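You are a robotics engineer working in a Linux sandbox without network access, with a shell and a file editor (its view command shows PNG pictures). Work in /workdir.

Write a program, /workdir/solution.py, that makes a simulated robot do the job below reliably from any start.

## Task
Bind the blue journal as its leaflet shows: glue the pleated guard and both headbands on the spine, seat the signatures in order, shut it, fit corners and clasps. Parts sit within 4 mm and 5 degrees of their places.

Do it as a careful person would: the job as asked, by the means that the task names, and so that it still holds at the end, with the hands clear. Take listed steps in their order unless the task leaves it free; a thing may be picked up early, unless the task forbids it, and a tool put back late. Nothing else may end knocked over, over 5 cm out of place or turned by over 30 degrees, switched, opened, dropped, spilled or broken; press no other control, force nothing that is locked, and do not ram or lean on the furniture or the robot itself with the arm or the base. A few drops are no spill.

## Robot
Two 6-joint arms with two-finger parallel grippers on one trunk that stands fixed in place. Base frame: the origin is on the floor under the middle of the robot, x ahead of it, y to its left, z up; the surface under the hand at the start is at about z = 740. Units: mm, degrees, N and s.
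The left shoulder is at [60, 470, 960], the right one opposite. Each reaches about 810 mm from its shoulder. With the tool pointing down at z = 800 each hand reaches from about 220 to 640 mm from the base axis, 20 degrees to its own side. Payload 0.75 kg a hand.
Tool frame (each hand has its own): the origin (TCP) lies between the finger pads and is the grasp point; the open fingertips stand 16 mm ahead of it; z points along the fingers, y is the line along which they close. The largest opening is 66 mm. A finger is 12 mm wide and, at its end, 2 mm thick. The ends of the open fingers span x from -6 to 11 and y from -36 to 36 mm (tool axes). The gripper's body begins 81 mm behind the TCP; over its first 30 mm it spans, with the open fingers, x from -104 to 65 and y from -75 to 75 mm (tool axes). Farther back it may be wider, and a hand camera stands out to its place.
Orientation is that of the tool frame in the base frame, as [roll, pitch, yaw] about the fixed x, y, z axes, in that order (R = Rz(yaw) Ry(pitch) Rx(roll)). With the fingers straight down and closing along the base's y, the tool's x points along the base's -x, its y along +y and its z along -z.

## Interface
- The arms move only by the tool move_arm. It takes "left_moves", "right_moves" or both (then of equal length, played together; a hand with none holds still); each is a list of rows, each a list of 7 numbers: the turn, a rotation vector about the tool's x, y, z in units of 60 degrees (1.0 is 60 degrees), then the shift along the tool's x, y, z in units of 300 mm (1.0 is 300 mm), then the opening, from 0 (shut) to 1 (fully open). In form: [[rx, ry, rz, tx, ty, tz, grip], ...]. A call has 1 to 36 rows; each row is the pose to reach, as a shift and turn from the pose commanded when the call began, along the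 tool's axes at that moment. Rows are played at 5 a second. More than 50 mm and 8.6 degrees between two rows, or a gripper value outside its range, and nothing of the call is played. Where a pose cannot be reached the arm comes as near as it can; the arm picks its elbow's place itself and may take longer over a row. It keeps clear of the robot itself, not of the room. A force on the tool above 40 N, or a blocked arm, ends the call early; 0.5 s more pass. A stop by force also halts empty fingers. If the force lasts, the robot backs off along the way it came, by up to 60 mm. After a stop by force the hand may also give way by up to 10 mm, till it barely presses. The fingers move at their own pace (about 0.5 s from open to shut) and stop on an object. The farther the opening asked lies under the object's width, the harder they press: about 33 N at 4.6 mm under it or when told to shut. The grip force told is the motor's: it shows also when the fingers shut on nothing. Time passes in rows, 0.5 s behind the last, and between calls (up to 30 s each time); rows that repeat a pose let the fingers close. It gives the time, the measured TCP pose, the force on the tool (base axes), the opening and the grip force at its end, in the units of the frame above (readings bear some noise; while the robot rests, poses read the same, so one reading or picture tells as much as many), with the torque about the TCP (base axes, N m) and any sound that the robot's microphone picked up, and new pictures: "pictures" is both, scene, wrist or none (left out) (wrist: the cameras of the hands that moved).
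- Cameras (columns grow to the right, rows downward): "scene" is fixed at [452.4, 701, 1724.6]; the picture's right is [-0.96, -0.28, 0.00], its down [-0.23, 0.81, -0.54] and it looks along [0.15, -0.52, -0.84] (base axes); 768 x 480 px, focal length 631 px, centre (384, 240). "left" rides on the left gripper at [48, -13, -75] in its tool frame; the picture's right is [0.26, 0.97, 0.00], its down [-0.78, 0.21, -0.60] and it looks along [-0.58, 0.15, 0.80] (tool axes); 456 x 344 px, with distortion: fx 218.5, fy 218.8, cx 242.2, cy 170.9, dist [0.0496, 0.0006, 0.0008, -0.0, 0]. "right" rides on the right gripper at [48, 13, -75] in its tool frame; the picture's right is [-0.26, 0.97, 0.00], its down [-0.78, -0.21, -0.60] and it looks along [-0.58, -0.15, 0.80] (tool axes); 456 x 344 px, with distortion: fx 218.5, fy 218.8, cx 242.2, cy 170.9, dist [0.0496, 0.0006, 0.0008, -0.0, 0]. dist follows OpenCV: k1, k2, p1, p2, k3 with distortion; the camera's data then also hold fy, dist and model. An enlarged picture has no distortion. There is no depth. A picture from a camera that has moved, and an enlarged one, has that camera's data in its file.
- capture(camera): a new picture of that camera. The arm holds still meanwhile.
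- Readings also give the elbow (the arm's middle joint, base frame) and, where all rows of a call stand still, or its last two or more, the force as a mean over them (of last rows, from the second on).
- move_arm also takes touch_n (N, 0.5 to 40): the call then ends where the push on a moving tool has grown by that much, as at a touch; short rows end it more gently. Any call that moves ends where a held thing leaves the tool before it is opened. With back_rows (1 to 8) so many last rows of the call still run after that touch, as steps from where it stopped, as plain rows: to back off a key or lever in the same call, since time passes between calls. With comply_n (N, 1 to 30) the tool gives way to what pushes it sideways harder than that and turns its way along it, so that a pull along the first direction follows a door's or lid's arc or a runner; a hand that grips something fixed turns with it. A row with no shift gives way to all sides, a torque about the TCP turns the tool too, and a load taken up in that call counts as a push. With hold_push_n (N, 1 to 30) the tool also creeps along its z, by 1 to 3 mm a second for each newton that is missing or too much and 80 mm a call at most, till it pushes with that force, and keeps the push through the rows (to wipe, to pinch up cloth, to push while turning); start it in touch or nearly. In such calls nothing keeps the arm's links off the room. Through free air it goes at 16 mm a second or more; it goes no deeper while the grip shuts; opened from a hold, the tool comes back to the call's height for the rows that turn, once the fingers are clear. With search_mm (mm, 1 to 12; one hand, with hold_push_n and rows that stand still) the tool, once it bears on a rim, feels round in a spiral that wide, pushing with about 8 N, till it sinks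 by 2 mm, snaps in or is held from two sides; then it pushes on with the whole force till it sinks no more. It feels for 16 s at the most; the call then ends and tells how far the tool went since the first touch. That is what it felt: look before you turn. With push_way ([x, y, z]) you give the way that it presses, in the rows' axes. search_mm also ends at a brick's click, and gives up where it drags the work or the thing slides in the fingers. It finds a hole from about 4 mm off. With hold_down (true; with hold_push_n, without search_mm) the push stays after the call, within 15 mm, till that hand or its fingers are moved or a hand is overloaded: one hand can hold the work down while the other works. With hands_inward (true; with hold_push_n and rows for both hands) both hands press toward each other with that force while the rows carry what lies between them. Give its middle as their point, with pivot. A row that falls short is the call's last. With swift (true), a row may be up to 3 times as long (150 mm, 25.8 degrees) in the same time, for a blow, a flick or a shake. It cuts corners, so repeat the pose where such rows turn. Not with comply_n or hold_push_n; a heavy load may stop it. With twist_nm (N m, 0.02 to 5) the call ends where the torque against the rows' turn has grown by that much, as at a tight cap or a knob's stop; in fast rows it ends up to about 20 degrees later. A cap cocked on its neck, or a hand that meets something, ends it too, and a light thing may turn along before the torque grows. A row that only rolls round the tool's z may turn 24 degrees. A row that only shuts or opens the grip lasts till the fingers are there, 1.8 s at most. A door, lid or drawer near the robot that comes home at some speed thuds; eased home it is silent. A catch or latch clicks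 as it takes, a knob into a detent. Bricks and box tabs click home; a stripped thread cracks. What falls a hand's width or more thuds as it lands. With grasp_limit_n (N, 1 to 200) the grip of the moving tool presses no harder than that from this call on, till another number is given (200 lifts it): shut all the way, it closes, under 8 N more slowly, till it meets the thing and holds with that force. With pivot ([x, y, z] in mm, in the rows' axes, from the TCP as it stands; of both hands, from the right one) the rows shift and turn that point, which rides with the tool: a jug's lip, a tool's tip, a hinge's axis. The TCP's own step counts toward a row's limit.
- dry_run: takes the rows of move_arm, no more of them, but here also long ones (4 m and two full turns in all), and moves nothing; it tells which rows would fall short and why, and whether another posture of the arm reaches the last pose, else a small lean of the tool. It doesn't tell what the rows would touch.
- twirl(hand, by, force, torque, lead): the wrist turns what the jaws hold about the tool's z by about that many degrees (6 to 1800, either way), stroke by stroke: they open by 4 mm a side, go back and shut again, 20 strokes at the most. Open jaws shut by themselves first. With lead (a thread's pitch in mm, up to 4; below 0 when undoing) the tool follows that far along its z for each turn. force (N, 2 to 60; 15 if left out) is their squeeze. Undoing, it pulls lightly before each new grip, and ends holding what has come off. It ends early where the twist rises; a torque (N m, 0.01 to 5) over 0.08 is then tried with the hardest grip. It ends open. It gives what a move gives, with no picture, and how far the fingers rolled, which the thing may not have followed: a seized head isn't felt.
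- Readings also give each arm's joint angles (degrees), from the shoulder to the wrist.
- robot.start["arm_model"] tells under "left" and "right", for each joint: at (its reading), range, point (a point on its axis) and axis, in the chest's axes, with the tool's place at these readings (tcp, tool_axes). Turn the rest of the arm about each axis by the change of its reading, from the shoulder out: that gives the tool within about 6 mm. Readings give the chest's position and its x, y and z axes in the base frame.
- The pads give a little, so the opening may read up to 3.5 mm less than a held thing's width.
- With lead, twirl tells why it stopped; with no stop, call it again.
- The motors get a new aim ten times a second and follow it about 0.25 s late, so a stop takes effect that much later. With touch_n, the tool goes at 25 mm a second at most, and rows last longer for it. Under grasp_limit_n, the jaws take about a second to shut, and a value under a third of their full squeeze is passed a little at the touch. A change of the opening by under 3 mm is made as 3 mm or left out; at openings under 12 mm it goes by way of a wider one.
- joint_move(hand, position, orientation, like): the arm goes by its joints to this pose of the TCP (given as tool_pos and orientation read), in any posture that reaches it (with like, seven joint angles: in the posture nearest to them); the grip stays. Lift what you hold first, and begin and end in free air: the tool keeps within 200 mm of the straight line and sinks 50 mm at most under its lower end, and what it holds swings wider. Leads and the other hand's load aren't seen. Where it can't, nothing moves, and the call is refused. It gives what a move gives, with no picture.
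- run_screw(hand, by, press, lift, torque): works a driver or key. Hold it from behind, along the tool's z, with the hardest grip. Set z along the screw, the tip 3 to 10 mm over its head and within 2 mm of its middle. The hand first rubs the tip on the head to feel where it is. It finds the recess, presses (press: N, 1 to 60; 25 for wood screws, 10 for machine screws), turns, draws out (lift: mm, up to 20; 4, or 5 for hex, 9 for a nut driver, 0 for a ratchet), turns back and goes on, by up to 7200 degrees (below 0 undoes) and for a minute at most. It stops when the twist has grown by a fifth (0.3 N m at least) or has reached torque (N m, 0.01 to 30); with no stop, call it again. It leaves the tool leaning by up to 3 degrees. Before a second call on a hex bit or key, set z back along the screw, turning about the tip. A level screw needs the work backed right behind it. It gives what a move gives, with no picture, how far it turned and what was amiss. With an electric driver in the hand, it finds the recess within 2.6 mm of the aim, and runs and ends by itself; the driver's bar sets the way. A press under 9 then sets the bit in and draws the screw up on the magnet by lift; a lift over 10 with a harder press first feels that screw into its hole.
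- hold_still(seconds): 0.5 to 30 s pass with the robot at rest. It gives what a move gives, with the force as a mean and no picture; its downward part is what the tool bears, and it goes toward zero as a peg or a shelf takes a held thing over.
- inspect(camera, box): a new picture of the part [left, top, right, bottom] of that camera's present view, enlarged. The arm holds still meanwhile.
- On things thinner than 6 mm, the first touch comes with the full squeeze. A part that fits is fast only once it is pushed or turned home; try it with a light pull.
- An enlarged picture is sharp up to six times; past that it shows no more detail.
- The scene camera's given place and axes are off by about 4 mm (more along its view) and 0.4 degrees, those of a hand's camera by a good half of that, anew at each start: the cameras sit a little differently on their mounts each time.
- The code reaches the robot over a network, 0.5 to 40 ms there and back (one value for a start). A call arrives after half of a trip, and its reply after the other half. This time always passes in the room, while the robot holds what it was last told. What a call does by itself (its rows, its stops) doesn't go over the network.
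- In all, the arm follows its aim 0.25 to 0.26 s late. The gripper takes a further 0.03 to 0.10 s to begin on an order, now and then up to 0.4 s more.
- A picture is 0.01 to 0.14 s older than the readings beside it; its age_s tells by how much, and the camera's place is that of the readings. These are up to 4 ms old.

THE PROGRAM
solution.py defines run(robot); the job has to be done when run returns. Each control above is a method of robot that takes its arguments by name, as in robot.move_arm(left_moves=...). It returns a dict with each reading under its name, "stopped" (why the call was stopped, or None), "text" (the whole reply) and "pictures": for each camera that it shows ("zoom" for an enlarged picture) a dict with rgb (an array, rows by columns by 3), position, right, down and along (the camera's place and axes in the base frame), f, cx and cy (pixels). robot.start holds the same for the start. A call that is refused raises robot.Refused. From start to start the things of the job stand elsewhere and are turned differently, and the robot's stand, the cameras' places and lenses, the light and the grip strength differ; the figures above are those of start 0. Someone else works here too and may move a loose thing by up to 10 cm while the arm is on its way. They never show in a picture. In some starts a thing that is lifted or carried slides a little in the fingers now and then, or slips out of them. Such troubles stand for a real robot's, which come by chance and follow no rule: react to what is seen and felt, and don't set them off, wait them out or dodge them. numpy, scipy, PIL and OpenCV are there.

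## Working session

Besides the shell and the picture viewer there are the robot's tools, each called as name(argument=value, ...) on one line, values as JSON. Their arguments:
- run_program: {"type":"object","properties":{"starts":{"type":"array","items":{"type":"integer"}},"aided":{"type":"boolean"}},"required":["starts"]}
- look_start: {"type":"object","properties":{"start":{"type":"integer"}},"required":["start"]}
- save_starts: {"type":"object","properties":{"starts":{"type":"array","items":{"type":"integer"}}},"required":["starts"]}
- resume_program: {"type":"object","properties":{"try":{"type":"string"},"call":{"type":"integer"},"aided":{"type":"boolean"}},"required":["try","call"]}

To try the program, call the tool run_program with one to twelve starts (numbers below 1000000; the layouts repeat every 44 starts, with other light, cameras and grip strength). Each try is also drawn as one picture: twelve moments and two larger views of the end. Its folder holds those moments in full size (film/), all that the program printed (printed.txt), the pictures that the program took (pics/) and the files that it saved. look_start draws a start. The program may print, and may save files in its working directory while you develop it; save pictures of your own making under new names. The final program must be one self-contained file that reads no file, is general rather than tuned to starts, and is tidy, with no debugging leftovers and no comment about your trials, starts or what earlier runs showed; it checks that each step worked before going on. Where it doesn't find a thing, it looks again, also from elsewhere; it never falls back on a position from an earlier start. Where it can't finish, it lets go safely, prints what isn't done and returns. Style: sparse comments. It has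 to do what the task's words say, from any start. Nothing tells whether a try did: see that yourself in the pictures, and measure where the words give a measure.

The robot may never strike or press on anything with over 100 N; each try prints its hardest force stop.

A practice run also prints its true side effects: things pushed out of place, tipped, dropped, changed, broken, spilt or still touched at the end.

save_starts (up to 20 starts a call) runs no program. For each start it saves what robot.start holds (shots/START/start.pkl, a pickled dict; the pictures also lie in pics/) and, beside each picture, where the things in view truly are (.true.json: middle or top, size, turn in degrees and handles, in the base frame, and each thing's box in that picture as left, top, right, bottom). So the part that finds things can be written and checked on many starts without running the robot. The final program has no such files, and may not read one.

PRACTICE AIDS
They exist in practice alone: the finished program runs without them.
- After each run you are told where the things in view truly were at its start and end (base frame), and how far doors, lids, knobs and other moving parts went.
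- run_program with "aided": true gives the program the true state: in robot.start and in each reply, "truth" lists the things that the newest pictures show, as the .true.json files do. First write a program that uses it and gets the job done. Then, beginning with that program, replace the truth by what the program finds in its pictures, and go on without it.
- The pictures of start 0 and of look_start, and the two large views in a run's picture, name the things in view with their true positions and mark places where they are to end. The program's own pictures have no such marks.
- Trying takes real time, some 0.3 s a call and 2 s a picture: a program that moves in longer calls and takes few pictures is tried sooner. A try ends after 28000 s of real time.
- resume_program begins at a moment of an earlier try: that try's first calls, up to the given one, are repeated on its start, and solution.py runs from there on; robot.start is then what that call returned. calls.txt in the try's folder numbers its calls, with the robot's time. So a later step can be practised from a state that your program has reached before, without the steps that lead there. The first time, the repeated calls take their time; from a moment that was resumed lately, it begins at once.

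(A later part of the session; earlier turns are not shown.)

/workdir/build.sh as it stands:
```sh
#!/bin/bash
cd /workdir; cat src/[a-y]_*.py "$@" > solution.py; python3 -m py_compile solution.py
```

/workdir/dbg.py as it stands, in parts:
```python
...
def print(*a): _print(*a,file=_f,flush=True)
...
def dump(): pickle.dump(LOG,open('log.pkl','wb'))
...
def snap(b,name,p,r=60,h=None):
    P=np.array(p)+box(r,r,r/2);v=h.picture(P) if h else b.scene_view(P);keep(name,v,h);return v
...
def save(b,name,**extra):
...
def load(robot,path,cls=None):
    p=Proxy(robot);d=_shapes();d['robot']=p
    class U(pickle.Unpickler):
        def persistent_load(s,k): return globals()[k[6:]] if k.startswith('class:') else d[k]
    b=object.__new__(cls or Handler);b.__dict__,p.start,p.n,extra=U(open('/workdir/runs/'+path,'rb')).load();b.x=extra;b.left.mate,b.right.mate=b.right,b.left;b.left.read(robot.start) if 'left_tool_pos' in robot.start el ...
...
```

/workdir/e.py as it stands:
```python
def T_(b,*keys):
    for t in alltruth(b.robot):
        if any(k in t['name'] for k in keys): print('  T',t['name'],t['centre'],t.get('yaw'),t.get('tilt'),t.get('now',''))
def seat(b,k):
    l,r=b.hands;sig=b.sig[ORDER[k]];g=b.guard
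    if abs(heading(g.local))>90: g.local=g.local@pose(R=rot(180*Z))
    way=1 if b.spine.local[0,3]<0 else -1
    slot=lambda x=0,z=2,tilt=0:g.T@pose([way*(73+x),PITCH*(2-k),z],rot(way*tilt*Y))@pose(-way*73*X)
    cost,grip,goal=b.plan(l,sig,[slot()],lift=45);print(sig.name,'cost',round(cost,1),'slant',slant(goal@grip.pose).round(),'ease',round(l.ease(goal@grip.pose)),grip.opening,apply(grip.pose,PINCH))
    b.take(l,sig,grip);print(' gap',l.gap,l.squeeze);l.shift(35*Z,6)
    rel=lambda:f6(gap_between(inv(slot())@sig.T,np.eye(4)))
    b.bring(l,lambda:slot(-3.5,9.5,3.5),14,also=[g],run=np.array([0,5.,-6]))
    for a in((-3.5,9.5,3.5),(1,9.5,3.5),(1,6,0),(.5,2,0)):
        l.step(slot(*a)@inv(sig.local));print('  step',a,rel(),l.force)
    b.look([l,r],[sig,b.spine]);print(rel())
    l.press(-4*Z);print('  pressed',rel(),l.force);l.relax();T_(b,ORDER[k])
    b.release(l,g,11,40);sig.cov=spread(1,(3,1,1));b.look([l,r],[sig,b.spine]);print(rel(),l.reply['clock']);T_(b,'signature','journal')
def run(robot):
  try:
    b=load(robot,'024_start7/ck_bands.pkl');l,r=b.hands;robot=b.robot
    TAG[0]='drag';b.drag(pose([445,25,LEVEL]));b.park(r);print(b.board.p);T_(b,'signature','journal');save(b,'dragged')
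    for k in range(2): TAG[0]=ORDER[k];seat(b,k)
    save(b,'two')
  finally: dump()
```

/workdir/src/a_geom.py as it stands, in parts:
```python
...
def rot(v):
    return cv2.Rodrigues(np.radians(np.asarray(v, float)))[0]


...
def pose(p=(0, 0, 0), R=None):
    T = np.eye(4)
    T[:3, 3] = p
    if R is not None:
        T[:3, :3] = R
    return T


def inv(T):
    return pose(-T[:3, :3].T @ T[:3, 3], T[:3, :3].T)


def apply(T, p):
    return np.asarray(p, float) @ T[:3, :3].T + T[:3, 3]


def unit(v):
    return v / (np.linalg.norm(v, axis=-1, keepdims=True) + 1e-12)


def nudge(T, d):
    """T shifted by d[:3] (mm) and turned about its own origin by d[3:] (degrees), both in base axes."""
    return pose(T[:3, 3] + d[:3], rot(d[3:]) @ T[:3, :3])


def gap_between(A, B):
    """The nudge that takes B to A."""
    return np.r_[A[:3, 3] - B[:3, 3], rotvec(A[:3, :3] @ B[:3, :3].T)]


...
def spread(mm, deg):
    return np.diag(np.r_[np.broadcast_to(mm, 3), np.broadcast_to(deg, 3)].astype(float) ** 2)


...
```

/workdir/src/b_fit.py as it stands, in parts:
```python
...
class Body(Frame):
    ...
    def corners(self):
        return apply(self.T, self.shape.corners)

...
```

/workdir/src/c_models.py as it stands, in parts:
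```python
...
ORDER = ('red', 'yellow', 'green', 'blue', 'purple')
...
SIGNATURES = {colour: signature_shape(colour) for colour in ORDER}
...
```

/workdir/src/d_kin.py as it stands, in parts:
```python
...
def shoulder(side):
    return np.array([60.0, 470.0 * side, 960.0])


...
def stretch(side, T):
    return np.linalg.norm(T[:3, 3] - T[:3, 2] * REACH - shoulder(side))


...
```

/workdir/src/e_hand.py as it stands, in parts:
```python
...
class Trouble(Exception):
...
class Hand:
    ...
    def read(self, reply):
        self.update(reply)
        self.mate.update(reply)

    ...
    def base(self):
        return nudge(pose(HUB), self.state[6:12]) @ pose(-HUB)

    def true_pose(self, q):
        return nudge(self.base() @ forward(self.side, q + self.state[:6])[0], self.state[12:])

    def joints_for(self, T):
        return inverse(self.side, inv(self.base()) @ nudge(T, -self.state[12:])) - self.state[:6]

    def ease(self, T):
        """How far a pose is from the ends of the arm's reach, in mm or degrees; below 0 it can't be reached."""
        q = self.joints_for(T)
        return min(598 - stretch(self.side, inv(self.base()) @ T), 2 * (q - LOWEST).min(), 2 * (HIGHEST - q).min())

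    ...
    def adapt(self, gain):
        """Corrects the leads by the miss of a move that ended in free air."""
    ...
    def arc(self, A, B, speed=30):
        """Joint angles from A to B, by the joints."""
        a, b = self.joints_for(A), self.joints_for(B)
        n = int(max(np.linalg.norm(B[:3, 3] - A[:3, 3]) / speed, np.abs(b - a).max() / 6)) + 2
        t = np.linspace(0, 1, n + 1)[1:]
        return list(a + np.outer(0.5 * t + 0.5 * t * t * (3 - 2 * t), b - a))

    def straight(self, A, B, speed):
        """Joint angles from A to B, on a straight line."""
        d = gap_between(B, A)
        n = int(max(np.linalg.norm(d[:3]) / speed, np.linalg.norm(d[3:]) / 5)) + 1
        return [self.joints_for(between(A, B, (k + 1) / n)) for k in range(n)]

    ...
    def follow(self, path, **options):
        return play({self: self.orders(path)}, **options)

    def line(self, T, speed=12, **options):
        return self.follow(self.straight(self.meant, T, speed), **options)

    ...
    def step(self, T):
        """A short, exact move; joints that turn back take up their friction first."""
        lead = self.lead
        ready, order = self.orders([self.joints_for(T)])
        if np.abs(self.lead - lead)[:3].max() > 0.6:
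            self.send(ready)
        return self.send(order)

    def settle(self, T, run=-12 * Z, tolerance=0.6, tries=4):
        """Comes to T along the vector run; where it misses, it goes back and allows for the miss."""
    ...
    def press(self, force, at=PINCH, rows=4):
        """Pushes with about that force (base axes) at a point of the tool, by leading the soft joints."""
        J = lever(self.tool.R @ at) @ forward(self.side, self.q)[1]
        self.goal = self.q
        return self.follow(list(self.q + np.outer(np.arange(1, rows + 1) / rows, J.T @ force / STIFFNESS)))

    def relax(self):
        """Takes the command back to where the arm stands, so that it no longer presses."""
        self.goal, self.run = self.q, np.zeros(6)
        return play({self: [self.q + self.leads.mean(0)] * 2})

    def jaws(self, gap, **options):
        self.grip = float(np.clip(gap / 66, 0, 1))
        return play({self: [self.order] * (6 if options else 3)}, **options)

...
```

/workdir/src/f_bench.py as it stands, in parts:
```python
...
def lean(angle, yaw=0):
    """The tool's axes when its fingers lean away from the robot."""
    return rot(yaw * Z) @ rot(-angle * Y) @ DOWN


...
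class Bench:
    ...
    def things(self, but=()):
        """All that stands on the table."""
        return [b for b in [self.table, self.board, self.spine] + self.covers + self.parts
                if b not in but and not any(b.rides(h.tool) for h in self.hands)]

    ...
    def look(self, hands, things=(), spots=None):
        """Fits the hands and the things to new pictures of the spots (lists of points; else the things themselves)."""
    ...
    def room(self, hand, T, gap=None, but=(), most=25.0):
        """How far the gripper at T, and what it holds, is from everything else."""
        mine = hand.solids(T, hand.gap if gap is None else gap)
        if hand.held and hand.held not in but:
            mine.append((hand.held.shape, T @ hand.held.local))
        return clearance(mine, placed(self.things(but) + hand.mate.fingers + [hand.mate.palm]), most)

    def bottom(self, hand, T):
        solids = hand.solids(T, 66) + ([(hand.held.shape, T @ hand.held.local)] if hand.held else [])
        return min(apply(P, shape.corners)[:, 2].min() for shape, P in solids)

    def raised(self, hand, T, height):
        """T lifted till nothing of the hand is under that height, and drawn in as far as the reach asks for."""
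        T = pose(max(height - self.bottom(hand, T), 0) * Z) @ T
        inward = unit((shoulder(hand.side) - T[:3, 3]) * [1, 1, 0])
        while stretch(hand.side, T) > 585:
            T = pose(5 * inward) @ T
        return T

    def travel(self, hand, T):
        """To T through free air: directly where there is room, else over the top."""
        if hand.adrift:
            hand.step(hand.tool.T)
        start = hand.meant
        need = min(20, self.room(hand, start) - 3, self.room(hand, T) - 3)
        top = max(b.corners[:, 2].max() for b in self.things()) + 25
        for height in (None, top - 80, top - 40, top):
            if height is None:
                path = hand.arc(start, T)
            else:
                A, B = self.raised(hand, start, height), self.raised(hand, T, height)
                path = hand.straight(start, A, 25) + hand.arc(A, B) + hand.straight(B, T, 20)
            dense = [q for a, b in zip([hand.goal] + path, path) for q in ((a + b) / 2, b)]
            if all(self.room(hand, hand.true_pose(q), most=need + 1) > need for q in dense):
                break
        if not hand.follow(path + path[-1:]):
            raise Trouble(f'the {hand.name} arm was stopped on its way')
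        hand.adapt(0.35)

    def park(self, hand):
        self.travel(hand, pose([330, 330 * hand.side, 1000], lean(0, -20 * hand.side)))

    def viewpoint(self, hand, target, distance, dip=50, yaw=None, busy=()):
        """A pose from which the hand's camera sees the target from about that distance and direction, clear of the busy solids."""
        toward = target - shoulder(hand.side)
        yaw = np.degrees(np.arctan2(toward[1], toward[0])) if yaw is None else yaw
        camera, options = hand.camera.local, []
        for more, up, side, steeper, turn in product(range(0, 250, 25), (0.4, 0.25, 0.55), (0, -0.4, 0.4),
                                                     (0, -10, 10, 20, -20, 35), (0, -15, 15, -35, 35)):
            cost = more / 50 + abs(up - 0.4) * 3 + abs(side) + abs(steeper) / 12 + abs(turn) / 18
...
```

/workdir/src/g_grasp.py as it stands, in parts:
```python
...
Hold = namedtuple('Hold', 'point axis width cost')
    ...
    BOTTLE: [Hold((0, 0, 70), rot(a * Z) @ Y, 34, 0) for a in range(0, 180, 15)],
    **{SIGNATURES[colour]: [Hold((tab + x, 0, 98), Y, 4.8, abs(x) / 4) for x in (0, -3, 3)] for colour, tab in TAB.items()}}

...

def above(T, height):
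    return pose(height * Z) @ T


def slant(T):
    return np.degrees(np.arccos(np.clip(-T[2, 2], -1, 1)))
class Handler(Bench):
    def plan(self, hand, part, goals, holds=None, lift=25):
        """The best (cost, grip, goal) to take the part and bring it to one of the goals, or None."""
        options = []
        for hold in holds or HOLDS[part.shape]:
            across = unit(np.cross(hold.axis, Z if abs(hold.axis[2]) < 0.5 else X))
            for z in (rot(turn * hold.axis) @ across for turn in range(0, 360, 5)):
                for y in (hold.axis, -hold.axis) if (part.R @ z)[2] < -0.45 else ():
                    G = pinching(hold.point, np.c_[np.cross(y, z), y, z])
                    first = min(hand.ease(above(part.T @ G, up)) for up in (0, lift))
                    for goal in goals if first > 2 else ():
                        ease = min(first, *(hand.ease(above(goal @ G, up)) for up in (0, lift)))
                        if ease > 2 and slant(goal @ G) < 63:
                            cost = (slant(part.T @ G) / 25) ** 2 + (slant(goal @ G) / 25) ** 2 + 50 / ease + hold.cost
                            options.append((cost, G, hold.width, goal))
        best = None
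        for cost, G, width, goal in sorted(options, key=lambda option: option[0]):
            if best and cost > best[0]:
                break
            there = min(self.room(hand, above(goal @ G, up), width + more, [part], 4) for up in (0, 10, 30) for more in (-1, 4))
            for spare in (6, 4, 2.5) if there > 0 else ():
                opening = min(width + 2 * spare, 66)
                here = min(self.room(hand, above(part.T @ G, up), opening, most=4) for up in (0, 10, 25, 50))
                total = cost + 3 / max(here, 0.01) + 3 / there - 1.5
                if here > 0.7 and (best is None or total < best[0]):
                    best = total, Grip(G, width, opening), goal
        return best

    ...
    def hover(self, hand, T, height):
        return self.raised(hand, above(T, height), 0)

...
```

View /workdir/v/m.png

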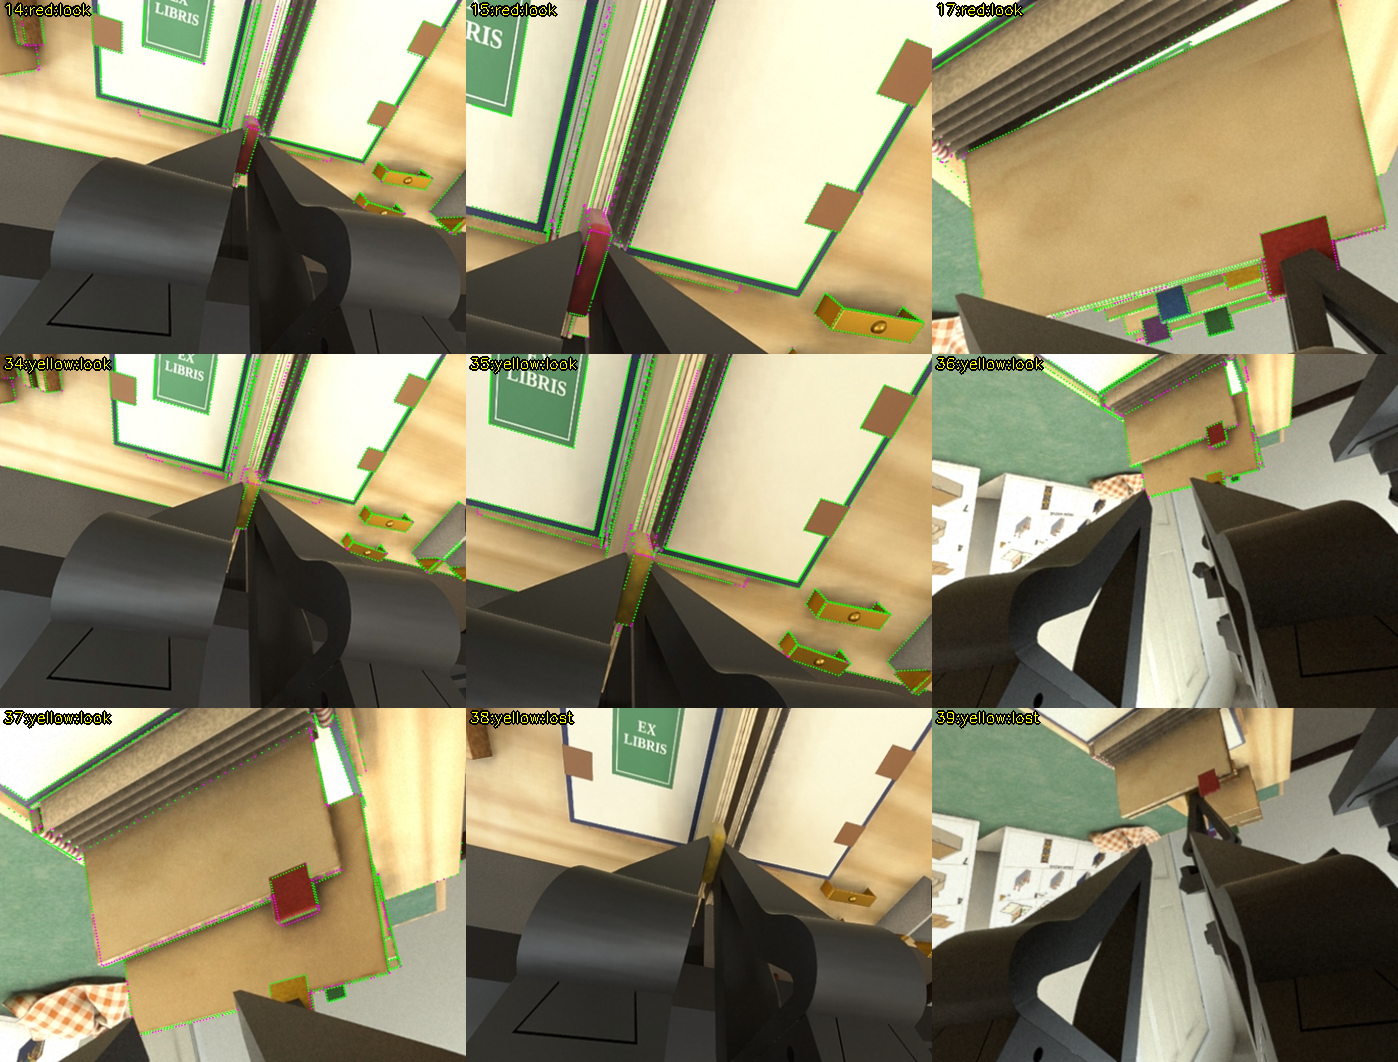

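```bash
cd /workdir && python3 - <<'E'
s=open('src/f_bench.py').read()
s=s.replace("""        while stretch(hand.side, T) > 585:
            T = pose(5 * inward) @ T
        return T""","""        for _ in range(40):
            if stretch(hand.side, inv(hand.base()) @ T) > 594:
                T = pose(5 * inward) @ T
        return T""")
s=s.replace("need = min(20, self.room(hand, start) - 3, self.room(hand, T) - 3)","need = min(20, *(0.7 * self.room(hand, P) - 1 for P in (start, T)))")
s=s.replace("""                break
        if not hand.follow(path + path[-1:]):""","""                break
        else:
            raise Trouble(f'the {hand.name} arm has no free way')
        if not hand.follow(path + path[-1:]):""")
open('src/f_bench.py','w').write(s)
s=open('src/g_grasp.py').read()
s=s.replace("""        return self.raised(hand, above(T, height), 0)""","""        return next((above(T, up) for up in range(int(height), 0, -5) if hand.ease(above(T, up)) > 3), T)""")
s=s.replace("+ 50 / ease + hold.cost","+ 80 / ease + hold.cost")
open('src/g_grasp.py','w').write(s)
s=open('e.py').read()
s=s.replace("[slot()],lift=45)","[slot(0,2,3.5)],lift=45)")
s=s.replace("l.press(-4*Z);print('  pressed',rel(),l.force);l.relax();T_(b,ORDER[k])","""for f in((4,10,18) if k==0 else (4,)): l.press(-f*Z);print('  pressed',rel(),l.force);T_(b,ORDER[k]);l.relax()""")
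s=s.replace("(.5,2,0)","(.5,3.5,0)").replace("(1,6,0)","(1,7,0)")
s=s[:s.index('def run')]+'''def run(robot):
  try:
    b=load(robot,'026_start7/ck_dragged.pkl');l,r=b.hands;robot=b.robot
    for k in range(5): TAG[0]=ORDER[k];seat(b,k)
    save(b,'five')
  finally: dump()
'''
open('e.py','w').write(s)
E
./build.sh dbg.py e.py
```

```text
(no output)
```

resume_program(try="026_start7", call=369, aided=true)

```text
start 7: the program crashed; ended at 598 s after 158 calls; force stops 0; side effects: signature is still touched; picture: runs/027_start7/film.png
truly, at the start (base frame, mm): pleated guard middle [527.0, -120.0, 757.0], turned -88.0 degrees; striped headband middle [575.0, -311.0, 756.0], turned 160.0 degrees; striped headband middle [530.0, -205.0, 756.0], turned -174.0 degrees; red tabbed signature middle [492.0, 339.0, 800.0], turned -90.0 degrees; yellow tabbed signature middle [492.0, 263.0, 800.0], turned -90.0 degrees; green tabbed signature middle [492.0, 415.0, 800.0], turned -90.0 degrees; blue tabbed signature middle [492.0, 301.0, 800.0], turned -90.0 degrees; purple tabbed signature middle [492.0, 377.0, 800.0], turned -90.0 degrees; brass corner middle [442.0, -220.0, 776.0], turned -90.0 degrees; brass corner middle [373.0, -220.0, 776.0], turned 90.0 degrees; brass corner middle [442.0, -280.0, 776.0], turned -90.0 degrees; brass corner middle [373.0, -280.0, 776.0], turned 90.0 degrees; brass clasp middle [407.0, -135.0, 760.0], turned -86.0 degrees; brass clasp middle [357.0, -135.0, 760.0], turned -95.0 degrees; case front board middle [502.0, 144.0, 772.0], turned to -0.0 degrees (shut 90.0, open 0.0); blue journal case middle [502.0, 65.0, 772.0], turned -90.0 degrees
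truly, at the end (base frame, mm): pleated guard middle [444.0, 27.0, 784.0], turned -88.0 degrees; striped headband middle [526.0, 31.0, 782.0], turned 93.0 degrees; striped headband middle [363.0, 27.0, 782.0], turned -89.0 degrees; red tabbed signature middle [443.0, 39.0, 831.0], turned -88.0 degrees; yellow tabbed signature middle [445.0, 32.0, 831.0], turned -88.0 degrees; green tabbed signature middle [437.0, 377.0, 840.0], turned -90.0 degrees; blue tabbed signature middle [436.0, 264.0, 800.0], turned -90.0 degrees; purple tabbed signature middle [436.0, 337.0, 800.0], turned -90.0 degrees; brass corner middle [385.0, -258.0, 776.0], turned -90.0 degrees; brass corner middle [316.0, -258.0, 776.0], turned 90.0 degrees; brass corner middle [385.0, -318.0, 776.0], turned -90.0 degrees; brass corner middle [316.0, -318.0, 776.0], turned 90.0 degrees; brass clasp middle [350.0, -173.0, 760.0], turned -86.0 degrees; brass clasp middle [300.0, -173.0, 760.0], turned -95.0 degrees; case back board middle [447.0, -51.0, 772.0], turned to -0.0 degrees (shut 90.0, open 0.0); nozzle glue bottle middle [510.0, -308.0, 813.0], turned -90.0 degrees
truly, parts that move: case front board turns from 90 (shut) to 0 (open) degrees: -0 at the start, -0 to 0.2 on the way, 0 at the end; case back board turns from 90 (shut) to 0 (open) degrees: -0 at the start, -0 to -0 on the way, -0 at the end
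Traceback (most recent call last):
  File "solution.py", line 1287, in run
    for k in range(5): TAG[0]=ORDER[k];seat(b,k)
                                       ~~~~^^^^^
  File "solution.py", line 1278, in seat
    b.bring(l,lambda:slot(-3.5,9.5,3.5),14,also=[g],run=np.array([0,5.,-6]))
    ~~~~~~~^^^^^^^^^^^^^^^^^^^^^^^^^^^^^^^^^^^^^^^^^^^^^^^^^^^^^^^^^^^^^^^^^
  File "solution.py", line 1111, in bring
    self.travel(hand, self.hover(hand, pose(-2 * run * [1, 1, 0]) @ target(), up + 30))
    ~~~~~~~~~~~^^^^^^^^^^^^^^^^^^^^^^^^^^^^^^^^^^^^^^^^^^^^^^^^^^^^^^^^^^^^^^^^^^^^^^^^
  File "solution.py", line 982, in travel
    raise Trouble(f'the {hand.name} arm has no free way')
<run_path>.Trouble: the left arm has no free way
```

```bash
cd /workdir && ./lg 7 . 200 | grep -v "idle\|  look\|take\|bring\|436.0"; tail -5 runs/027_start7/printed.txt | cut -c1-200
```

```text
red cost 2.4 slant 6.0 ease 48 16.8 [-48.   0.  98.]
 gap 3.9 33.2
  step (-3.5, 9.5, 3.5) [-1.9 1.6 13.4 0.2 3.3 -0.0] [-0.3  1.5  2.2]
  step (1, 9.5, 3.5) [-0.1 1.7 11.5 0.5 3.4 -0.4] [-5.9  7.7 -1.3]
  step (1, 7, 0) [0.9 0.5 5.0 0.3 0.2 0.1] [ 6.3 -8.9 -1.2]
  step (0.5, 3.5, 0) [0.2 1.5 1.4 0.2 -0.0 0.1] [-0.4  0.4  2. ]
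[-0.2 1.1 1.9 0.1 -0.1 -1.2]
  pressed [-0.1 1.3 1.6 0.2 -0.1 -1.1] [ 2.2 -0.5  8.5]
  T red tabbed signature [443.0, 40.0, 831.0] -89.0 1 
  pressed [-2.0 1.9 0.3 -0.4 0.9 -0.7] [ 5.3 -4.  15.8]
  T red tabbed signature [443.0, 41.0, 831.0] -89.0 1 
  pressed [-6.6 2.0 -1.9 -1.5 3.0 0.1] [ 7.8 -4.8 24.9]
  T red tabbed signature [442.0, 42.0, 831.0] -89.0 2 
[-0.4 0.8 1.9 -0.7 -0.2 -1.2] 521.1
  T red tabbed signature [442.0, 42.0, 831.0] -88.0 2 
  T blue journal case [443.0, 28.0, 772.0] -88.0 0 
yellow cost 3.1 slant 16.0 ease 50 16.8 [-24.   0.  98.]
 gap 3.9 32.9
  step (-3.5, 9.5, 3.5) [-2.2 0.6 12.9 0.2 3.3 0.1] [ 0.  -1.3  2.8]
  step (1, 9.5, 3.5) [-1.0 0.2 10.8 0.1 3.7 0.1] [-5.7  7.8 -0.9]
  step (1, 7, 0) [0.1 -0.0 5.4 -0.0 0.3 0.1] [ 6.4 -9.6 -1.2]
  step (0.5, 3.5, 0) [1.2 -2.2 5.3 -0.1 -0.5 -0.2] [ 0.9 -2.7  9.6]
[-0.0 -3.0 5.0 -0.6 -0.1 -0.3]
  pressed [-0.1 -2.2 5.0 -0.8 0.2 0.0] [ 1.3  0.  12.3]
  T yellow tabbed signature [444.0, 33.0, 834.0] -88.0 1 
[0.5 2.2 2.0 3.2 0.4 -1.3] 574.2
  T red tabbed signature [443.0, 39.0, 831.0] -88.0 2 
  T yellow tabbed signature [445.0, 32.0, 831.0] -88.0 2 
  T blue journal case [444.0, 28.0, 772.0] -88.0 0 
green cost 5.0 slant 16.0 ease 32 16.8 [ 0.  0. 98.]
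  loc 48 left 0.62 [-0.0 0.5 0.4 -0.0 -0.2 0.1]
 gap 3.9 32.4
    self.travel(hand, self.hover(hand, pose(-2 * run * [1, 1, 0]) @ target(), up + 30))
    ~~~~~~~~~~~^^^^^^^^^^^^^^^^^^^^^^^^^^^^^^^^^^^^^^^^^^^^^^^^^^^^^^^^^^^^^^^^^^^^^^^^
  File "solution.py", line 982, in travel
    raise Trouble(f'the {hand.name} arm has no free way')
<run_path>.Trouble: the left arm has no free way
```

```bash
cd /workdir
python3 - <<'E'
s=open('src/f_bench.py').read()
a=s.index("    def raised(self");b=s.index("    def park(self")
s=s[:a]+'''    def raised(self, hand, T, height):
        """T lifted till nothing of the hand is under that height; it leans and draws in as far as the reach asks for."""
        inward = unit((shoulder(hand.side) - T[:3, 3]) * [1, 1, 0])
        axis = T[:3, 1] * np.sign(np.cross(T[:3, 2], T[:3, 1]) @ inward)
        for k in range(30):
            P = nudge(T, np.r_[10 * max(k - 6, 0) * inward, 6 * min(k, 6) * axis])
            P = above(P, max(height - self.bottom(hand, P), 0))
            if hand.ease(P) > 4:
                return P
        return T

    def free(self, hand, start, path, need):
        dense = [q for a, b in zip([hand.joints_for(start)] + path, path) for q in ((a + b) / 2, b)]
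        return all(self.room(hand, hand.true_pose(q), most=need + 1) > need for q in dense)

    def route(self, hand, start, T):
        """Joint angles from start to T through free air: directly where there is room, else over the top."""
        first, last = (min(0.7 * self.room(hand, P) - 1, 16) for P in (start, T))
        path = hand.arc(start, T)
        if self.free(hand, start, path, max(min(first, last), min(np.linalg.norm(T[:3, 3] - start[:3, 3]) / 6 - 15, 12))):
            return path
        top = max(b.corners[:, 2].max() for b in self.things()) + 25
        for height in (top - 100, top - 70, top - 35, top, top + 60):
            A, B = self.raised(hand, start, height), self.raised(hand, T, height)
            up, over, down = hand.straight(start, A, 22), hand.arc(A, B), hand.straight(B, T, 18)
            if self.free(hand, A, over, 16) and self.free(hand, start, up, first) and self.free(hand, B, down, last):
                return up + over + over[-1:] + down
        raise Trouble(f'the {hand.name} arm has no free way')

    def travel(self, hand, T):
        if hand.adrift:
            hand.step(hand.tool.T)
        path = self.route(hand, hand.meant, T)
        if not hand.follow(path + path[-1:]):
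            raise Trouble(f'the {hand.name} arm was stopped on its way')
        hand.adapt(0.35)

'''+s[b:]
open('src/f_bench.py','w').write(s)
s=open('src/g_grasp.py').read()
s=s.replace('''def above(T, height):
    return pose(height * Z) @ T


''','')
open('src/g_grasp.py','w').write(s)
s=open('src/a_geom.py').read()
s=s.replace('''def inv(T):''','''def above(T, height):
    return pose(height * Z) @ T


def inv(T):''')
open('src/a_geom.py','w').write(s)
s=open('e.py').read()
s=s.replace("""for f in((4,10,18) if k==0 else (4,)): l.press(-f*Z);print('  pressed',rel(),l.force);T_(b,ORDER[k]);l.relax()""","T_(b,ORDER[k])")
s=s.replace("z=2,tilt","z=4,tilt").replace("(.5,3.5,0)","(.5,5,0)").replace("(1,7,0)","(1,8,0)").replace("    b.look([l,r],[sig,b.spine]);print(rel())\n","")
s=s.replace("T_(b,'signature','journal')","T_(b,ORDER[k],'journal');save(b,ORDER[k])")
open('e.py','w').write(s)
E
python3 - <<'E'
exec(open('/workdir/dev.py').read())
T=pose([500,0,800],lean(10));inward=unit((shoulder(1)-T[:3,3])*[1,1,0]);axis=T[:3,1]*np.sign(np.cross(T[:3,2],T[:3,1])@inward)
print(stretch(1,T),stretch(1,nudge(T,np.r_[0,0,0,10*axis])))
E
./build.sh dbg.py e.py
```

```text
621.7159312749128 599.8539162611323
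```

resume_program(try="026_start7", call=369, aided=true)

```text
start 7: the program crashed; ended at 673 s after 237 calls; force stops 0; side effects: none; picture: runs/028_start7/film.png
truly, at the start (base frame, mm): pleated guard middle [527.0, -120.0, 757.0], turned -88.0 degrees; striped headband middle [575.0, -311.0, 756.0], turned 160.0 degrees; striped headband middle [530.0, -205.0, 756.0], turned -174.0 degrees; red tabbed signature middle [492.0, 339.0, 800.0], turned -90.0 degrees; yellow tabbed signature middle [492.0, 263.0, 800.0], turned -90.0 degrees; green tabbed signature middle [492.0, 415.0, 800.0], turned -90.0 degrees; blue tabbed signature middle [492.0, 301.0, 800.0], turned -90.0 degrees; purple tabbed signature middle [492.0, 377.0, 800.0], turned -90.0 degrees; brass corner middle [442.0, -220.0, 776.0], turned -90.0 degrees; brass corner middle [373.0, -220.0, 776.0], turned 90.0 degrees; brass corner middle [442.0, -280.0, 776.0], turned -90.0 degrees; brass corner middle [373.0, -280.0, 776.0], turned 90.0 degrees; brass clasp middle [407.0, -135.0, 760.0], turned -86.0 degrees; brass clasp middle [357.0, -135.0, 760.0], turned -95.0 degrees; case front board middle [502.0, 144.0, 772.0], turned to -0.0 degrees (shut 90.0, open 0.0); blue journal case middle [502.0, 65.0, 772.0], turned -90.0 degrees
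truly, at the end (base frame, mm): pleated guard middle [445.0, 26.0, 784.0], turned -90.0 degrees; striped headband middle [527.0, 28.0, 782.0], turned 91.0 degrees; striped headband middle [364.0, 29.0, 782.0], turned -90.0 degrees; red tabbed signature middle [445.0, 41.0, 831.0], turned -90.0 degrees; yellow tabbed signature middle [445.0, 31.0, 831.0], turned -90.0 degrees; green tabbed signature middle [444.0, 25.0, 830.0], turned -90.0 degrees; blue tabbed signature middle [446.0, 17.0, 830.0], turned -90.0 degrees; purple tabbed signature middle [436.0, 337.0, 800.0], turned -90.0 degrees; brass corner middle [385.0, -258.0, 776.0], turned -90.0 degrees; brass corner middle [316.0, -258.0, 776.0], turned 90.0 degrees; brass corner middle [385.0, -318.0, 776.0], turned -90.0 degrees; brass corner middle [316.0, -318.0, 776.0], turned 90.0 degrees; brass clasp middle [350.0, -173.0, 760.0], turned -86.0 degrees; brass clasp middle [300.0, -173.0, 760.0], turned -95.0 degrees; blue journal case middle [445.0, 28.0, 772.0], turned -90.0 degrees; case back board middle [446.0, -51.0, 772.0], turned to 0.0 degrees (shut 90.0, open 0.0)
truly, parts that move: case front board turns from 90 (shut) to 0 (open) degrees: -0 at the start, -0 to -0 on the way, 0 at the end; case back board turns from 90 (shut) to 0 (open) degrees: -0 at the start, -0 to -0 on the way, 0 at the end
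Traceback (most recent call last):
  File "solution.py", line 1292, in run
    for k in range(5): TAG[0]=ORDER[k];seat(b,k)
                                       ~~~~^^^^^
  File "solution.py", line 1281, in seat
    cost,grip,goal=b.plan(l,sig,[slot(0,2,3.5)],lift=45);print(sig.name,'cost',round(cost,1),'slant',slant(goal@grip.pose).round(),'ease',round(l.ease(goal@grip.pose)),grip.opening,apply(grip.pose,PINCH))
    ^^^^^^^^^^^^^^
TypeError: cannot unpack non-iterable NoneType object
```

```bash
cd /workdir && ./lg 7 . 200 | grep -v "idle\|  look\|take\|bring\|436.0"; tail -5 runs/028_start7/printed.txt | cut -c1-200
```

```text
red cost 2.4 slant 6.0 ease 48 16.8 [-48.   0.  98.]
 gap 3.9 33.0
  step (-3.5, 9.5, 3.5) [-1.7 0.6 12.1 -0.1 3.2 -0.0] [-0.7  0.   3. ]
  step (1, 9.5, 3.5) [1.1 0.7 10.2 0.4 3.4 -0.4] [-5.4  7.7 -1.5]
  step (1, 8, 0) [1.0 0.9 4.1 0.2 0.3 0.1] [ 6.1 -9.2 -1. ]
  step (0.5, 5, 0) [1.6 0.7 2.2 0.0 -0.3 0.1] [ 5.7 -7.7 -1.5]
  T red tabbed signature [444.0, 39.0, 834.0] -89.0 1 
[1.0 1.5 -0.3 2.6 -0.2 -0.8] 513.6
  T red tabbed signature [444.0, 37.0, 831.0] -90.0 2 
  T blue journal case [444.0, 26.0, 772.0] -89.0 0 
CHECKPOINT red call 432
yellow cost 3.2 slant 16.0 ease 49 16.8 [-24.   0.  98.]
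 gap 3.9 32.9
  step (-3.5, 9.5, 3.5) [-2.9 -0.3 11.6 -0.1 3.4 0.2] [ 0.7 -1.2  2.5]
  step (1, 9.5, 3.5) [-0.4 0.2 9.6 0.1 3.5 0.2] [-5.   7.7 -1.2]
  step (1, 8, 0) [0.9 -0.2 3.6 0.1 0.2 0.2] [ 5.4 -9.9 -1. ]
  step (0.5, 5, 0) [0.9 -0.0 2.2 0.0 -0.2 0.3] [0.5 0.1 4.2]
  T yellow tabbed signature [445.0, 32.0, 833.0] -90.0 1 
[-0.2 1.1 -0.8 2.1 0.8 -0.7] 564.7
  T yellow tabbed signature [445.0, 31.0, 831.0] -90.0 2 
  T blue journal case [445.0, 27.0, 772.0] -89.0 0 
CHECKPOINT yellow call 490
green cost 5.0 slant 16.0 ease 32 16.8 [ 0.  0. 98.]
  loc 36 left 0.62 [-0.4 0.2 0.5 0.0 -0.2 0.1]
 gap 3.9 32.9
  step (-3.5, 9.5, 3.5) [-2.6 -1.2 10.7 -0.3 3.2 -0.1] [ 0.3 -1.5  1.6]
  step (1, 9.5, 3.5) [-0.3 -0.6 9.6 -0.0 3.5 -0.1] [-5.9  9.3 -0.9]
  step (1, 8, 0) [0.4 -0.5 3.5 0.0 0.1 -0.1] [  7.6 -10.8  -0.7]
  step (0.5, 5, 0) [0.8 -0.5 1.2 -0.1 -0.2 0.1] [-1.1  3.7  3.2]
  T green tabbed signature [445.0, 26.0, 831.0] -90.0 1 
[-0.1 -1.6 -0.7 0.3 0.8 -0.2] 618.6
  T green tabbed signature [445.0, 24.0, 830.0] -90.0 2 
  T blue journal case [445.0, 28.0, 772.0] -89.0 0 
CHECKPOINT green call 548
blue cost 6.4 slant 26.0 ease 33 16.8 [24.  0. 98.]
 gap 4.3 33.0
  step (-3.5, 9.5, 3.5) [-1.2 0.5 10.7 -0.4 3.2 0.6] [ 0.5 -1.1  2.7]
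  step (1, 9.5, 3.5) [-0.0 0.4 8.5 -0.0 3.6 0.1] [-6.5  9.3 -0.3]
  step (1, 8, 0) [1.4 -0.2 6.8 -0.3 0.0 0.2] [ 6.5 -9.9 -1.5]
  step (0.5, 5, 0) [4.0 -1.0 5.5 -0.2 -0.9 -0.2] [-1.9  4.8  5.4]
  T blue tabbed signature [447.0, 18.0, 837.0] -90.0 1 
  T blue journal case [445.0, 28.0, 772.0] -90.0 0 
[1.4 -1.0 3.2 1.2 0.5 0.8] 670.6
  T blue tabbed signature [446.0, 17.0, 830.0] -90.0 2 
  T blue journal case [445.0, 28.0, 772.0] -90.0 0 
CHECKPOINT blue call 606
                                       ~~~~^^^^^
  File "solution.py", line 1281, in seat
    cost,grip,goal=b.plan(l,sig,[slot(0,2,3.5)],lift=45);print(sig.name,'cost',round(cost,1),'slant',slant(goal@grip.pose).round(),'ease',round(l.ease(goal@grip.pose)),grip.opening,apply(grip.pose,PIN
    ^^^^^^^^^^^^^^
TypeError: cannot unpack non-iterable NoneType object
```

```bash
cd /workdir && python3 - <<'E'
s=open('src/g_grasp.py').read()
s=s.replace("[Hold((tab + x, 0, 98), Y, 4.8, abs(x) / 4) for x in (0, -3, 3)] for","[Hold((tab + x, 0, 100), Y, 4.8, abs(x) / 4) for x in (0, -3, 3)] for")
open('src/g_grasp.py','w').write(s)
s=open('e.py').read()
s=s.replace("[slot(0,2,3.5)]","[slot(0,6,2)]")
s=s[:s.index('def run')]+'''def shut(b,h,cover):
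    hinge=lambda:b.spine.T@pose(R=rot((0 if h.side>0 else 180)*Z))@pose(23*Y)
    TIP=np.array([8.7,0,16.]);best=None
    def at(phi,R,x,r=102,off=-4): 
        H=hinge();p=apply(H,rot(phi*X)@[0,r,off])+x*b.spine.R[:,0];return pose(p-R@TIP,R)
    for x in(0,-20,-40,-60):
      for yaw in(90,75,60):
        for s in(45,55,65):
            R=b.spine.R@lean(s,-h.side*yaw)
            e=min(h.ease(at(p,R,x)) for p in(-6,30,60,90));rm=min(b.room(h,at(-6.3,R,x,r),0) for r in(102,110,120))
            cost=80/max(e,.01)+3/max(rm,.01)+abs(x)/30+(90-yaw)/20
            if best is None or cost<best[0]: best=cost,R,x,yaw,s,e,rm
    print('shut',best[0],best[2:]);R,x=best[1:3]
    h.jaws(0);b.travel(h,above(at(-6.3,R,x,122),40));b.look([h],[b.spine],[cover.corners]);h.settle(above(at(-6.3,R,x,122),10),tries=2);h.step(at(-6.3,R,x,122));print(gap_between(at(-6.3,R,x,122),h.tool.T));h.line(at(-6.3,R,x),4);print(gap_between(at(-6.3,R,x),h.tool.T),h.force)
    last=-6.3
    for phi in(20,50,80,87,90):
        h.follow([h.joints_for(at(p,R,x)) for p in np.linspace(last,phi,int((phi-last)/3)+2)[1:]]);last=phi;print(phi,gap_between(at(phi,R,x),h.tool.T),h.force);T_(b,'case')
    snap(b,'shut',b.spine.p+50*Z,70,h.mate)
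    h.line(at(90,R,x,off=-12),3);T_(b,'case');b.robot.hold_still(seconds=5);T_(b,'case');h.line(at(90,R,x,off=-50),5);T_(b,'case')
    cover.local=cover.local@pose(R=rot(90*X))
def run(robot):
  try:
    b=load(robot,'028_start7/ck_blue.pkl');l,r=b.hands;robot=b.robot
    b.sig['purple'].cov=spread([.5,.5,.05],[3,.05,.3])
    for k in (4,): TAG[0]=ORDER[k];seat(b,k)
    TAG[0]='shut';shut(b,l,b.covers[0]);b.park(l);shut(b,r,b.covers[1]);save(b,'shut')
  finally: dump()
'''
s=s.replace("('  T',t['name'],","('  T',t['name'][:14],")
open('e.py','w').write(s)
E
./build.sh dbg.py e.py
```

```text
(no output)
```

resume_program(try="028_start7", call=606, aided=true)

```text
start 7: the program ran to its end; ended at 814 s after 153 calls; force stops 0; side effects: none; picture: runs/029_start7/film.png
truly, at the start (base frame, mm): pleated guard middle [527.0, -120.0, 757.0], turned -88.0 degrees; striped headband middle [575.0, -311.0, 756.0], turned 160.0 degrees; striped headband middle [530.0, -205.0, 756.0], turned -174.0 degrees; red tabbed signature middle [492.0, 339.0, 800.0], turned -90.0 degrees; yellow tabbed signature middle [492.0, 263.0, 800.0], turned -90.0 degrees; green tabbed signature middle [492.0, 415.0, 800.0], turned -90.0 degrees; blue tabbed signature middle [492.0, 301.0, 800.0], turned -90.0 degrees; purple tabbed signature middle [492.0, 377.0, 800.0], turned -90.0 degrees; brass corner middle [442.0, -220.0, 776.0], turned -90.0 degrees; brass corner middle [373.0, -220.0, 776.0], turned 90.0 degrees; brass corner middle [442.0, -280.0, 776.0], turned -90.0 degrees; brass corner middle [373.0, -280.0, 776.0], turned 90.0 degrees; brass clasp middle [407.0, -135.0, 760.0], turned -86.0 degrees; brass clasp middle [357.0, -135.0,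 760.0], turned -95.0 degrees; case front board middle [502.0, 144.0, 772.0], turned to -0.0 degrees (shut 90.0, open 0.0); blue journal case middle [502.0, 65.0, 772.0], turned -90.0 degrees
truly, at the end (base frame, mm): pleated guard middle [445.0, 28.0, 784.0], turned -90.0 degrees; striped headband middle [528.0, 31.0, 782.0], turned 91.0 degrees; striped headband middle [365.0, 30.0, 782.0], turned -90.0 degrees; red tabbed signature middle [446.0, 40.0, 831.0], turned -90.0 degrees; yellow tabbed signature middle [446.0, 33.0, 831.0], turned -90.0 degrees; green tabbed signature middle [446.0, 26.0, 830.0], turned -90.0 degrees; blue tabbed signature middle [446.0, 19.0, 830.0], turned -90.0 degrees; purple tabbed signature middle [446.0, 12.0, 830.0], turned -90.0 degrees; brass corner middle [385.0, -258.0, 776.0], turned -90.0 degrees; brass corner middle [316.0, -258.0, 776.0], turned 90.0 degrees; brass corner middle [385.0, -318.0, 776.0], turned -90.0 degrees; brass corner middle [316.0, -318.0, 776.0], turned 90.0 degrees; brass clasp middle [350.0, -173.0, 760.0], turned -86.0 degrees; brass clasp middle [300.0, -173.0, 760.0], turned -95.0 degrees; case back board middle [446.0, 4.0, 830.0], turned to 89.5 degrees (shut 90.0, open 0.0); blue journal case middle [446.0, 30.0, 772.0], turned -89.0 degrees
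truly, parts that move: case front board turns from 90 (shut) to 0 (open) degrees: -0 at the start, -0 to 24.2 on the way, -0 at the end; case back board turns from 90 (shut) to 0 (open) degrees: -0 at the start, -18.2 to 89.5 on the way, 89.5 at the end
```

```bash
cd /workdir && ./lg 7 . 200 | grep -v "idle\|take\|bring\|436.0"
```

```text
purple cost 14.8 slant 28.0 ease 17 16.8 [ 51.   0. 100.]
  loc 0 left 0.67 [0.1 4.4 -0.7 -0.6 -0.2 -0.1]
  look1 purple 0.77 | tool [0.0 -0.6 -0.5 0.1 -0.1 0.1] | purple 0.76 [0.3 0.7 0.0 3.4 0.0 -0.0]
  look3 purple 0.74 | tool [0.2 0.3 0.0 -0.1 -0.2 0.0] | purple 0.72 [0.0 0.7 0.0 0.4 0.0 0.3]
 gap 3.9 33.0
  look7 purple 0.77 | tool [0.3 -1.4 -0.1 0.2 0.1 0.0] | tool [0.2 0.9 1.1 -0.1 0.0 -0.0] | purple 0.77 [0.4 0.2 0.3 0.6 0.4 -0.6] | case 0.76 [0.2 -0.0 0.0 -0.0 -0.0 0.1] | guard 0.61 [-0.5 -0.4 -0.0
  look11 purple 0.78 | tool [0.4 -0.8 -0.5 0.2 0.0 0.0] | tool [-0.2 0.1 -0.4 0.0 -0.1 0.0] | purple 0.75 [0.1 0.0 -0.1 0.0 -0.0 -0.0] | case 0.78 [-0.0 0.3 0.0 -0.0 0.0 -0.0] | guard 0.62 [-0.1 0.8 0
  step (-3.5, 9.5, 3.5) [-2.8 -0.5 9.8 -0.3 3.5 0.5] [ 0.7 -1.3  1.9]
  step (1, 9.5, 3.5) [0.1 -0.8 9.7 -0.1 3.4 0.1] [-8.2  9.7 -1.7]
  step (1, 8, 0) [1.1 -0.3 4.1 -0.2 0.0 0.3] [  9.2 -12.3  -1.6]
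  step (0.5, 5, 0) [1.0 -0.2 1.6 -0.1 -0.2 0.3] [-5.4  7.2  2.3]
  T purple tabbed  [445.0, 12.0, 832.0] -90.0 0 
  look17 purple 0.76 | tool [0.2 -0.2 0.7 -0.2 0.0 0.1] | tool [-0.1 0.1 0.4 -0.1 0.0 -0.1] | purple 0.71 [-1.0 1.8 -1.8 1.5 0.8 -2.0] | case 0.76 [0.5 -0.2 -0.0 0.0 -0.0 -0.2]
[0.0 1.6 -0.2 1.3 0.6 -1.6] 730.4
  T purple tabbed  [445.0, 10.0, 830.0] -90.0 2 
  T blue journal c [446.0, 28.0, 772.0] -90.0 0 
CHECKPOINT purple call 668
shut 301.50416147572724 (0, 90, 45, np.float64(53.185779114121004), np.float64(-3.643143763030193))
  look19 shut 0.81 | tool [-0.3 -0.5 0.3 0.3 -0.3 -0.1] | case 0.81 [-0.3 -0.5 0.0 0.0 0.0 -0.0]
[-0.71 -0.02  0.51  0.03 -0.19  0.01]
[-1.79 -3.3   0.62  0.01 -0.09 -0.38] [-5.1  3.2  1.9]
20 [-1.1  -0.89 -1.62  0.13  0.46  0.1 ] [-0.8  0.  -5. ]
  T case front boa [448.0, 89.0, 795.0] None None 24.2
50 [-0.24 -0.02 -2.24  0.35  0.3   0.42] [ 0.5 -0.6 -4.8]
  T case front boa [448.0, 93.0, 772.0] None None -0.0
  T blue journal c [446.0, 14.0, 772.0] -91.0 0 
80 [ 0.92 -0.8   2.1  -0.44 -0.32  0.14] [-5.   3.5  0.9]
  T case front boa [448.0, 93.0, 772.0] None None -0.0
  T blue journal c [446.0, 14.0, 772.0] -91.0 0 
87 [ 0.78 -1.02  1.72 -0.46 -0.32  0.28] [-6.4  4.4  0.6]
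  T case front boa [448.0, 93.0, 772.0] None None -0.0
  T blue journal c [446.0, 14.0, 772.0] -91.0 0 
90 [ 0.9  -0.87  1.14 -0.45 -0.37  0.19] [-5.2  4.4  1.2]
  T case front boa [448.0, 93.0, 772.0] None None -0.0
  T blue journal c [446.0, 14.0, 772.0] -91.0 0 
  T case front boa [448.0, 93.0, 772.0] None None -0.0
  T blue journal c [446.0, 14.0, 772.0] -91.0 0 
  T case front boa [448.0, 93.0, 772.0] None None -0.0
  T blue journal c [446.0, 14.0, 772.0] -91.0 0 
  T case front boa [448.0, 93.0, 772.0] None None -0.0
  T blue journal c [446.0, 14.0, 772.0] -91.0 0 
shut 301.6990402417025 (0, 90, 55, np.float64(47.08540624078337), np.float64(-2.7834871612995977))
  loc 21 right 0.74 [1.3 12.3 0.5 0.0 -0.2 0.7]
  look22 shut 0.76 | tool [-0.5 9.7 0.3 0.0 -0.2 0.3] | case 0.80 [-0.4 -3.2 0.0 -0.0 0.0 -0.7]
[-2.06  0.57 -0.57 -0.21  0.12  0.14]
[-3.13  3.3   1.64  0.16 -0.12  0.46] [-4.3 -3.   2.7]
20 [-0.3   2.64  3.99  0.36 -0.18  0.29] [ 1.  -1.6 -3.9]
  T case back boar [447.0, -46.0, 793.0] None None 22.0
  T blue journal c [446.0, 30.0, 772.0] -89.0 0 
50 [ 0.51  1.2   4.46  0.53 -0.37 -0.1 ] [ 0.2 -0.4 -3.6]
  T case back boar [446.0, -30.0, 816.0] None None 50.3
  T blue journal c [446.0, 30.0, 772.0] -89.0 0 
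80 [ 0.37  0.69  1.88  0.23  0.11 -0.08] [-5.2 -3.6  1.8]
  T case back boar [446.0, -5.0, 829.0] None None 79.6
  T blue journal c [446.0, 30.0, 772.0] -89.0 0 
87 [0.71 0.22 1.98 0.37 0.01 0.03] [-5.  -4.8  1.6]
  T case back boar [446.0, 1.0, 830.0] None None 86.4
  T blue journal c [446.0, 30.0, 772.0] -89.0 0 
90 [ 0.79  0.01  1.37  0.43  0.17 -0.04] [-4.2 -4.8  1.1]
  T case back boar [446.0, 4.0, 830.0] None None 89.3
  T blue journal c [446.0, 30.0, 772.0] -89.0 0 
  T case back boar [446.0, 4.0, 830.0] None None 89.5
  T blue journal c [446.0, 30.0, 772.0] -89.0 0 
  T case back boar [446.0, 4.0, 830.0] None None 89.5
  T blue journal c [446.0, 30.0, 772.0] -89.0 0 
  T case back boar [446.0, 4.0, 830.0] None None 89.5
  T blue journal c [446.0, 30.0, 772.0] -89.0 0 
CHECKPOINT shut call 759
```

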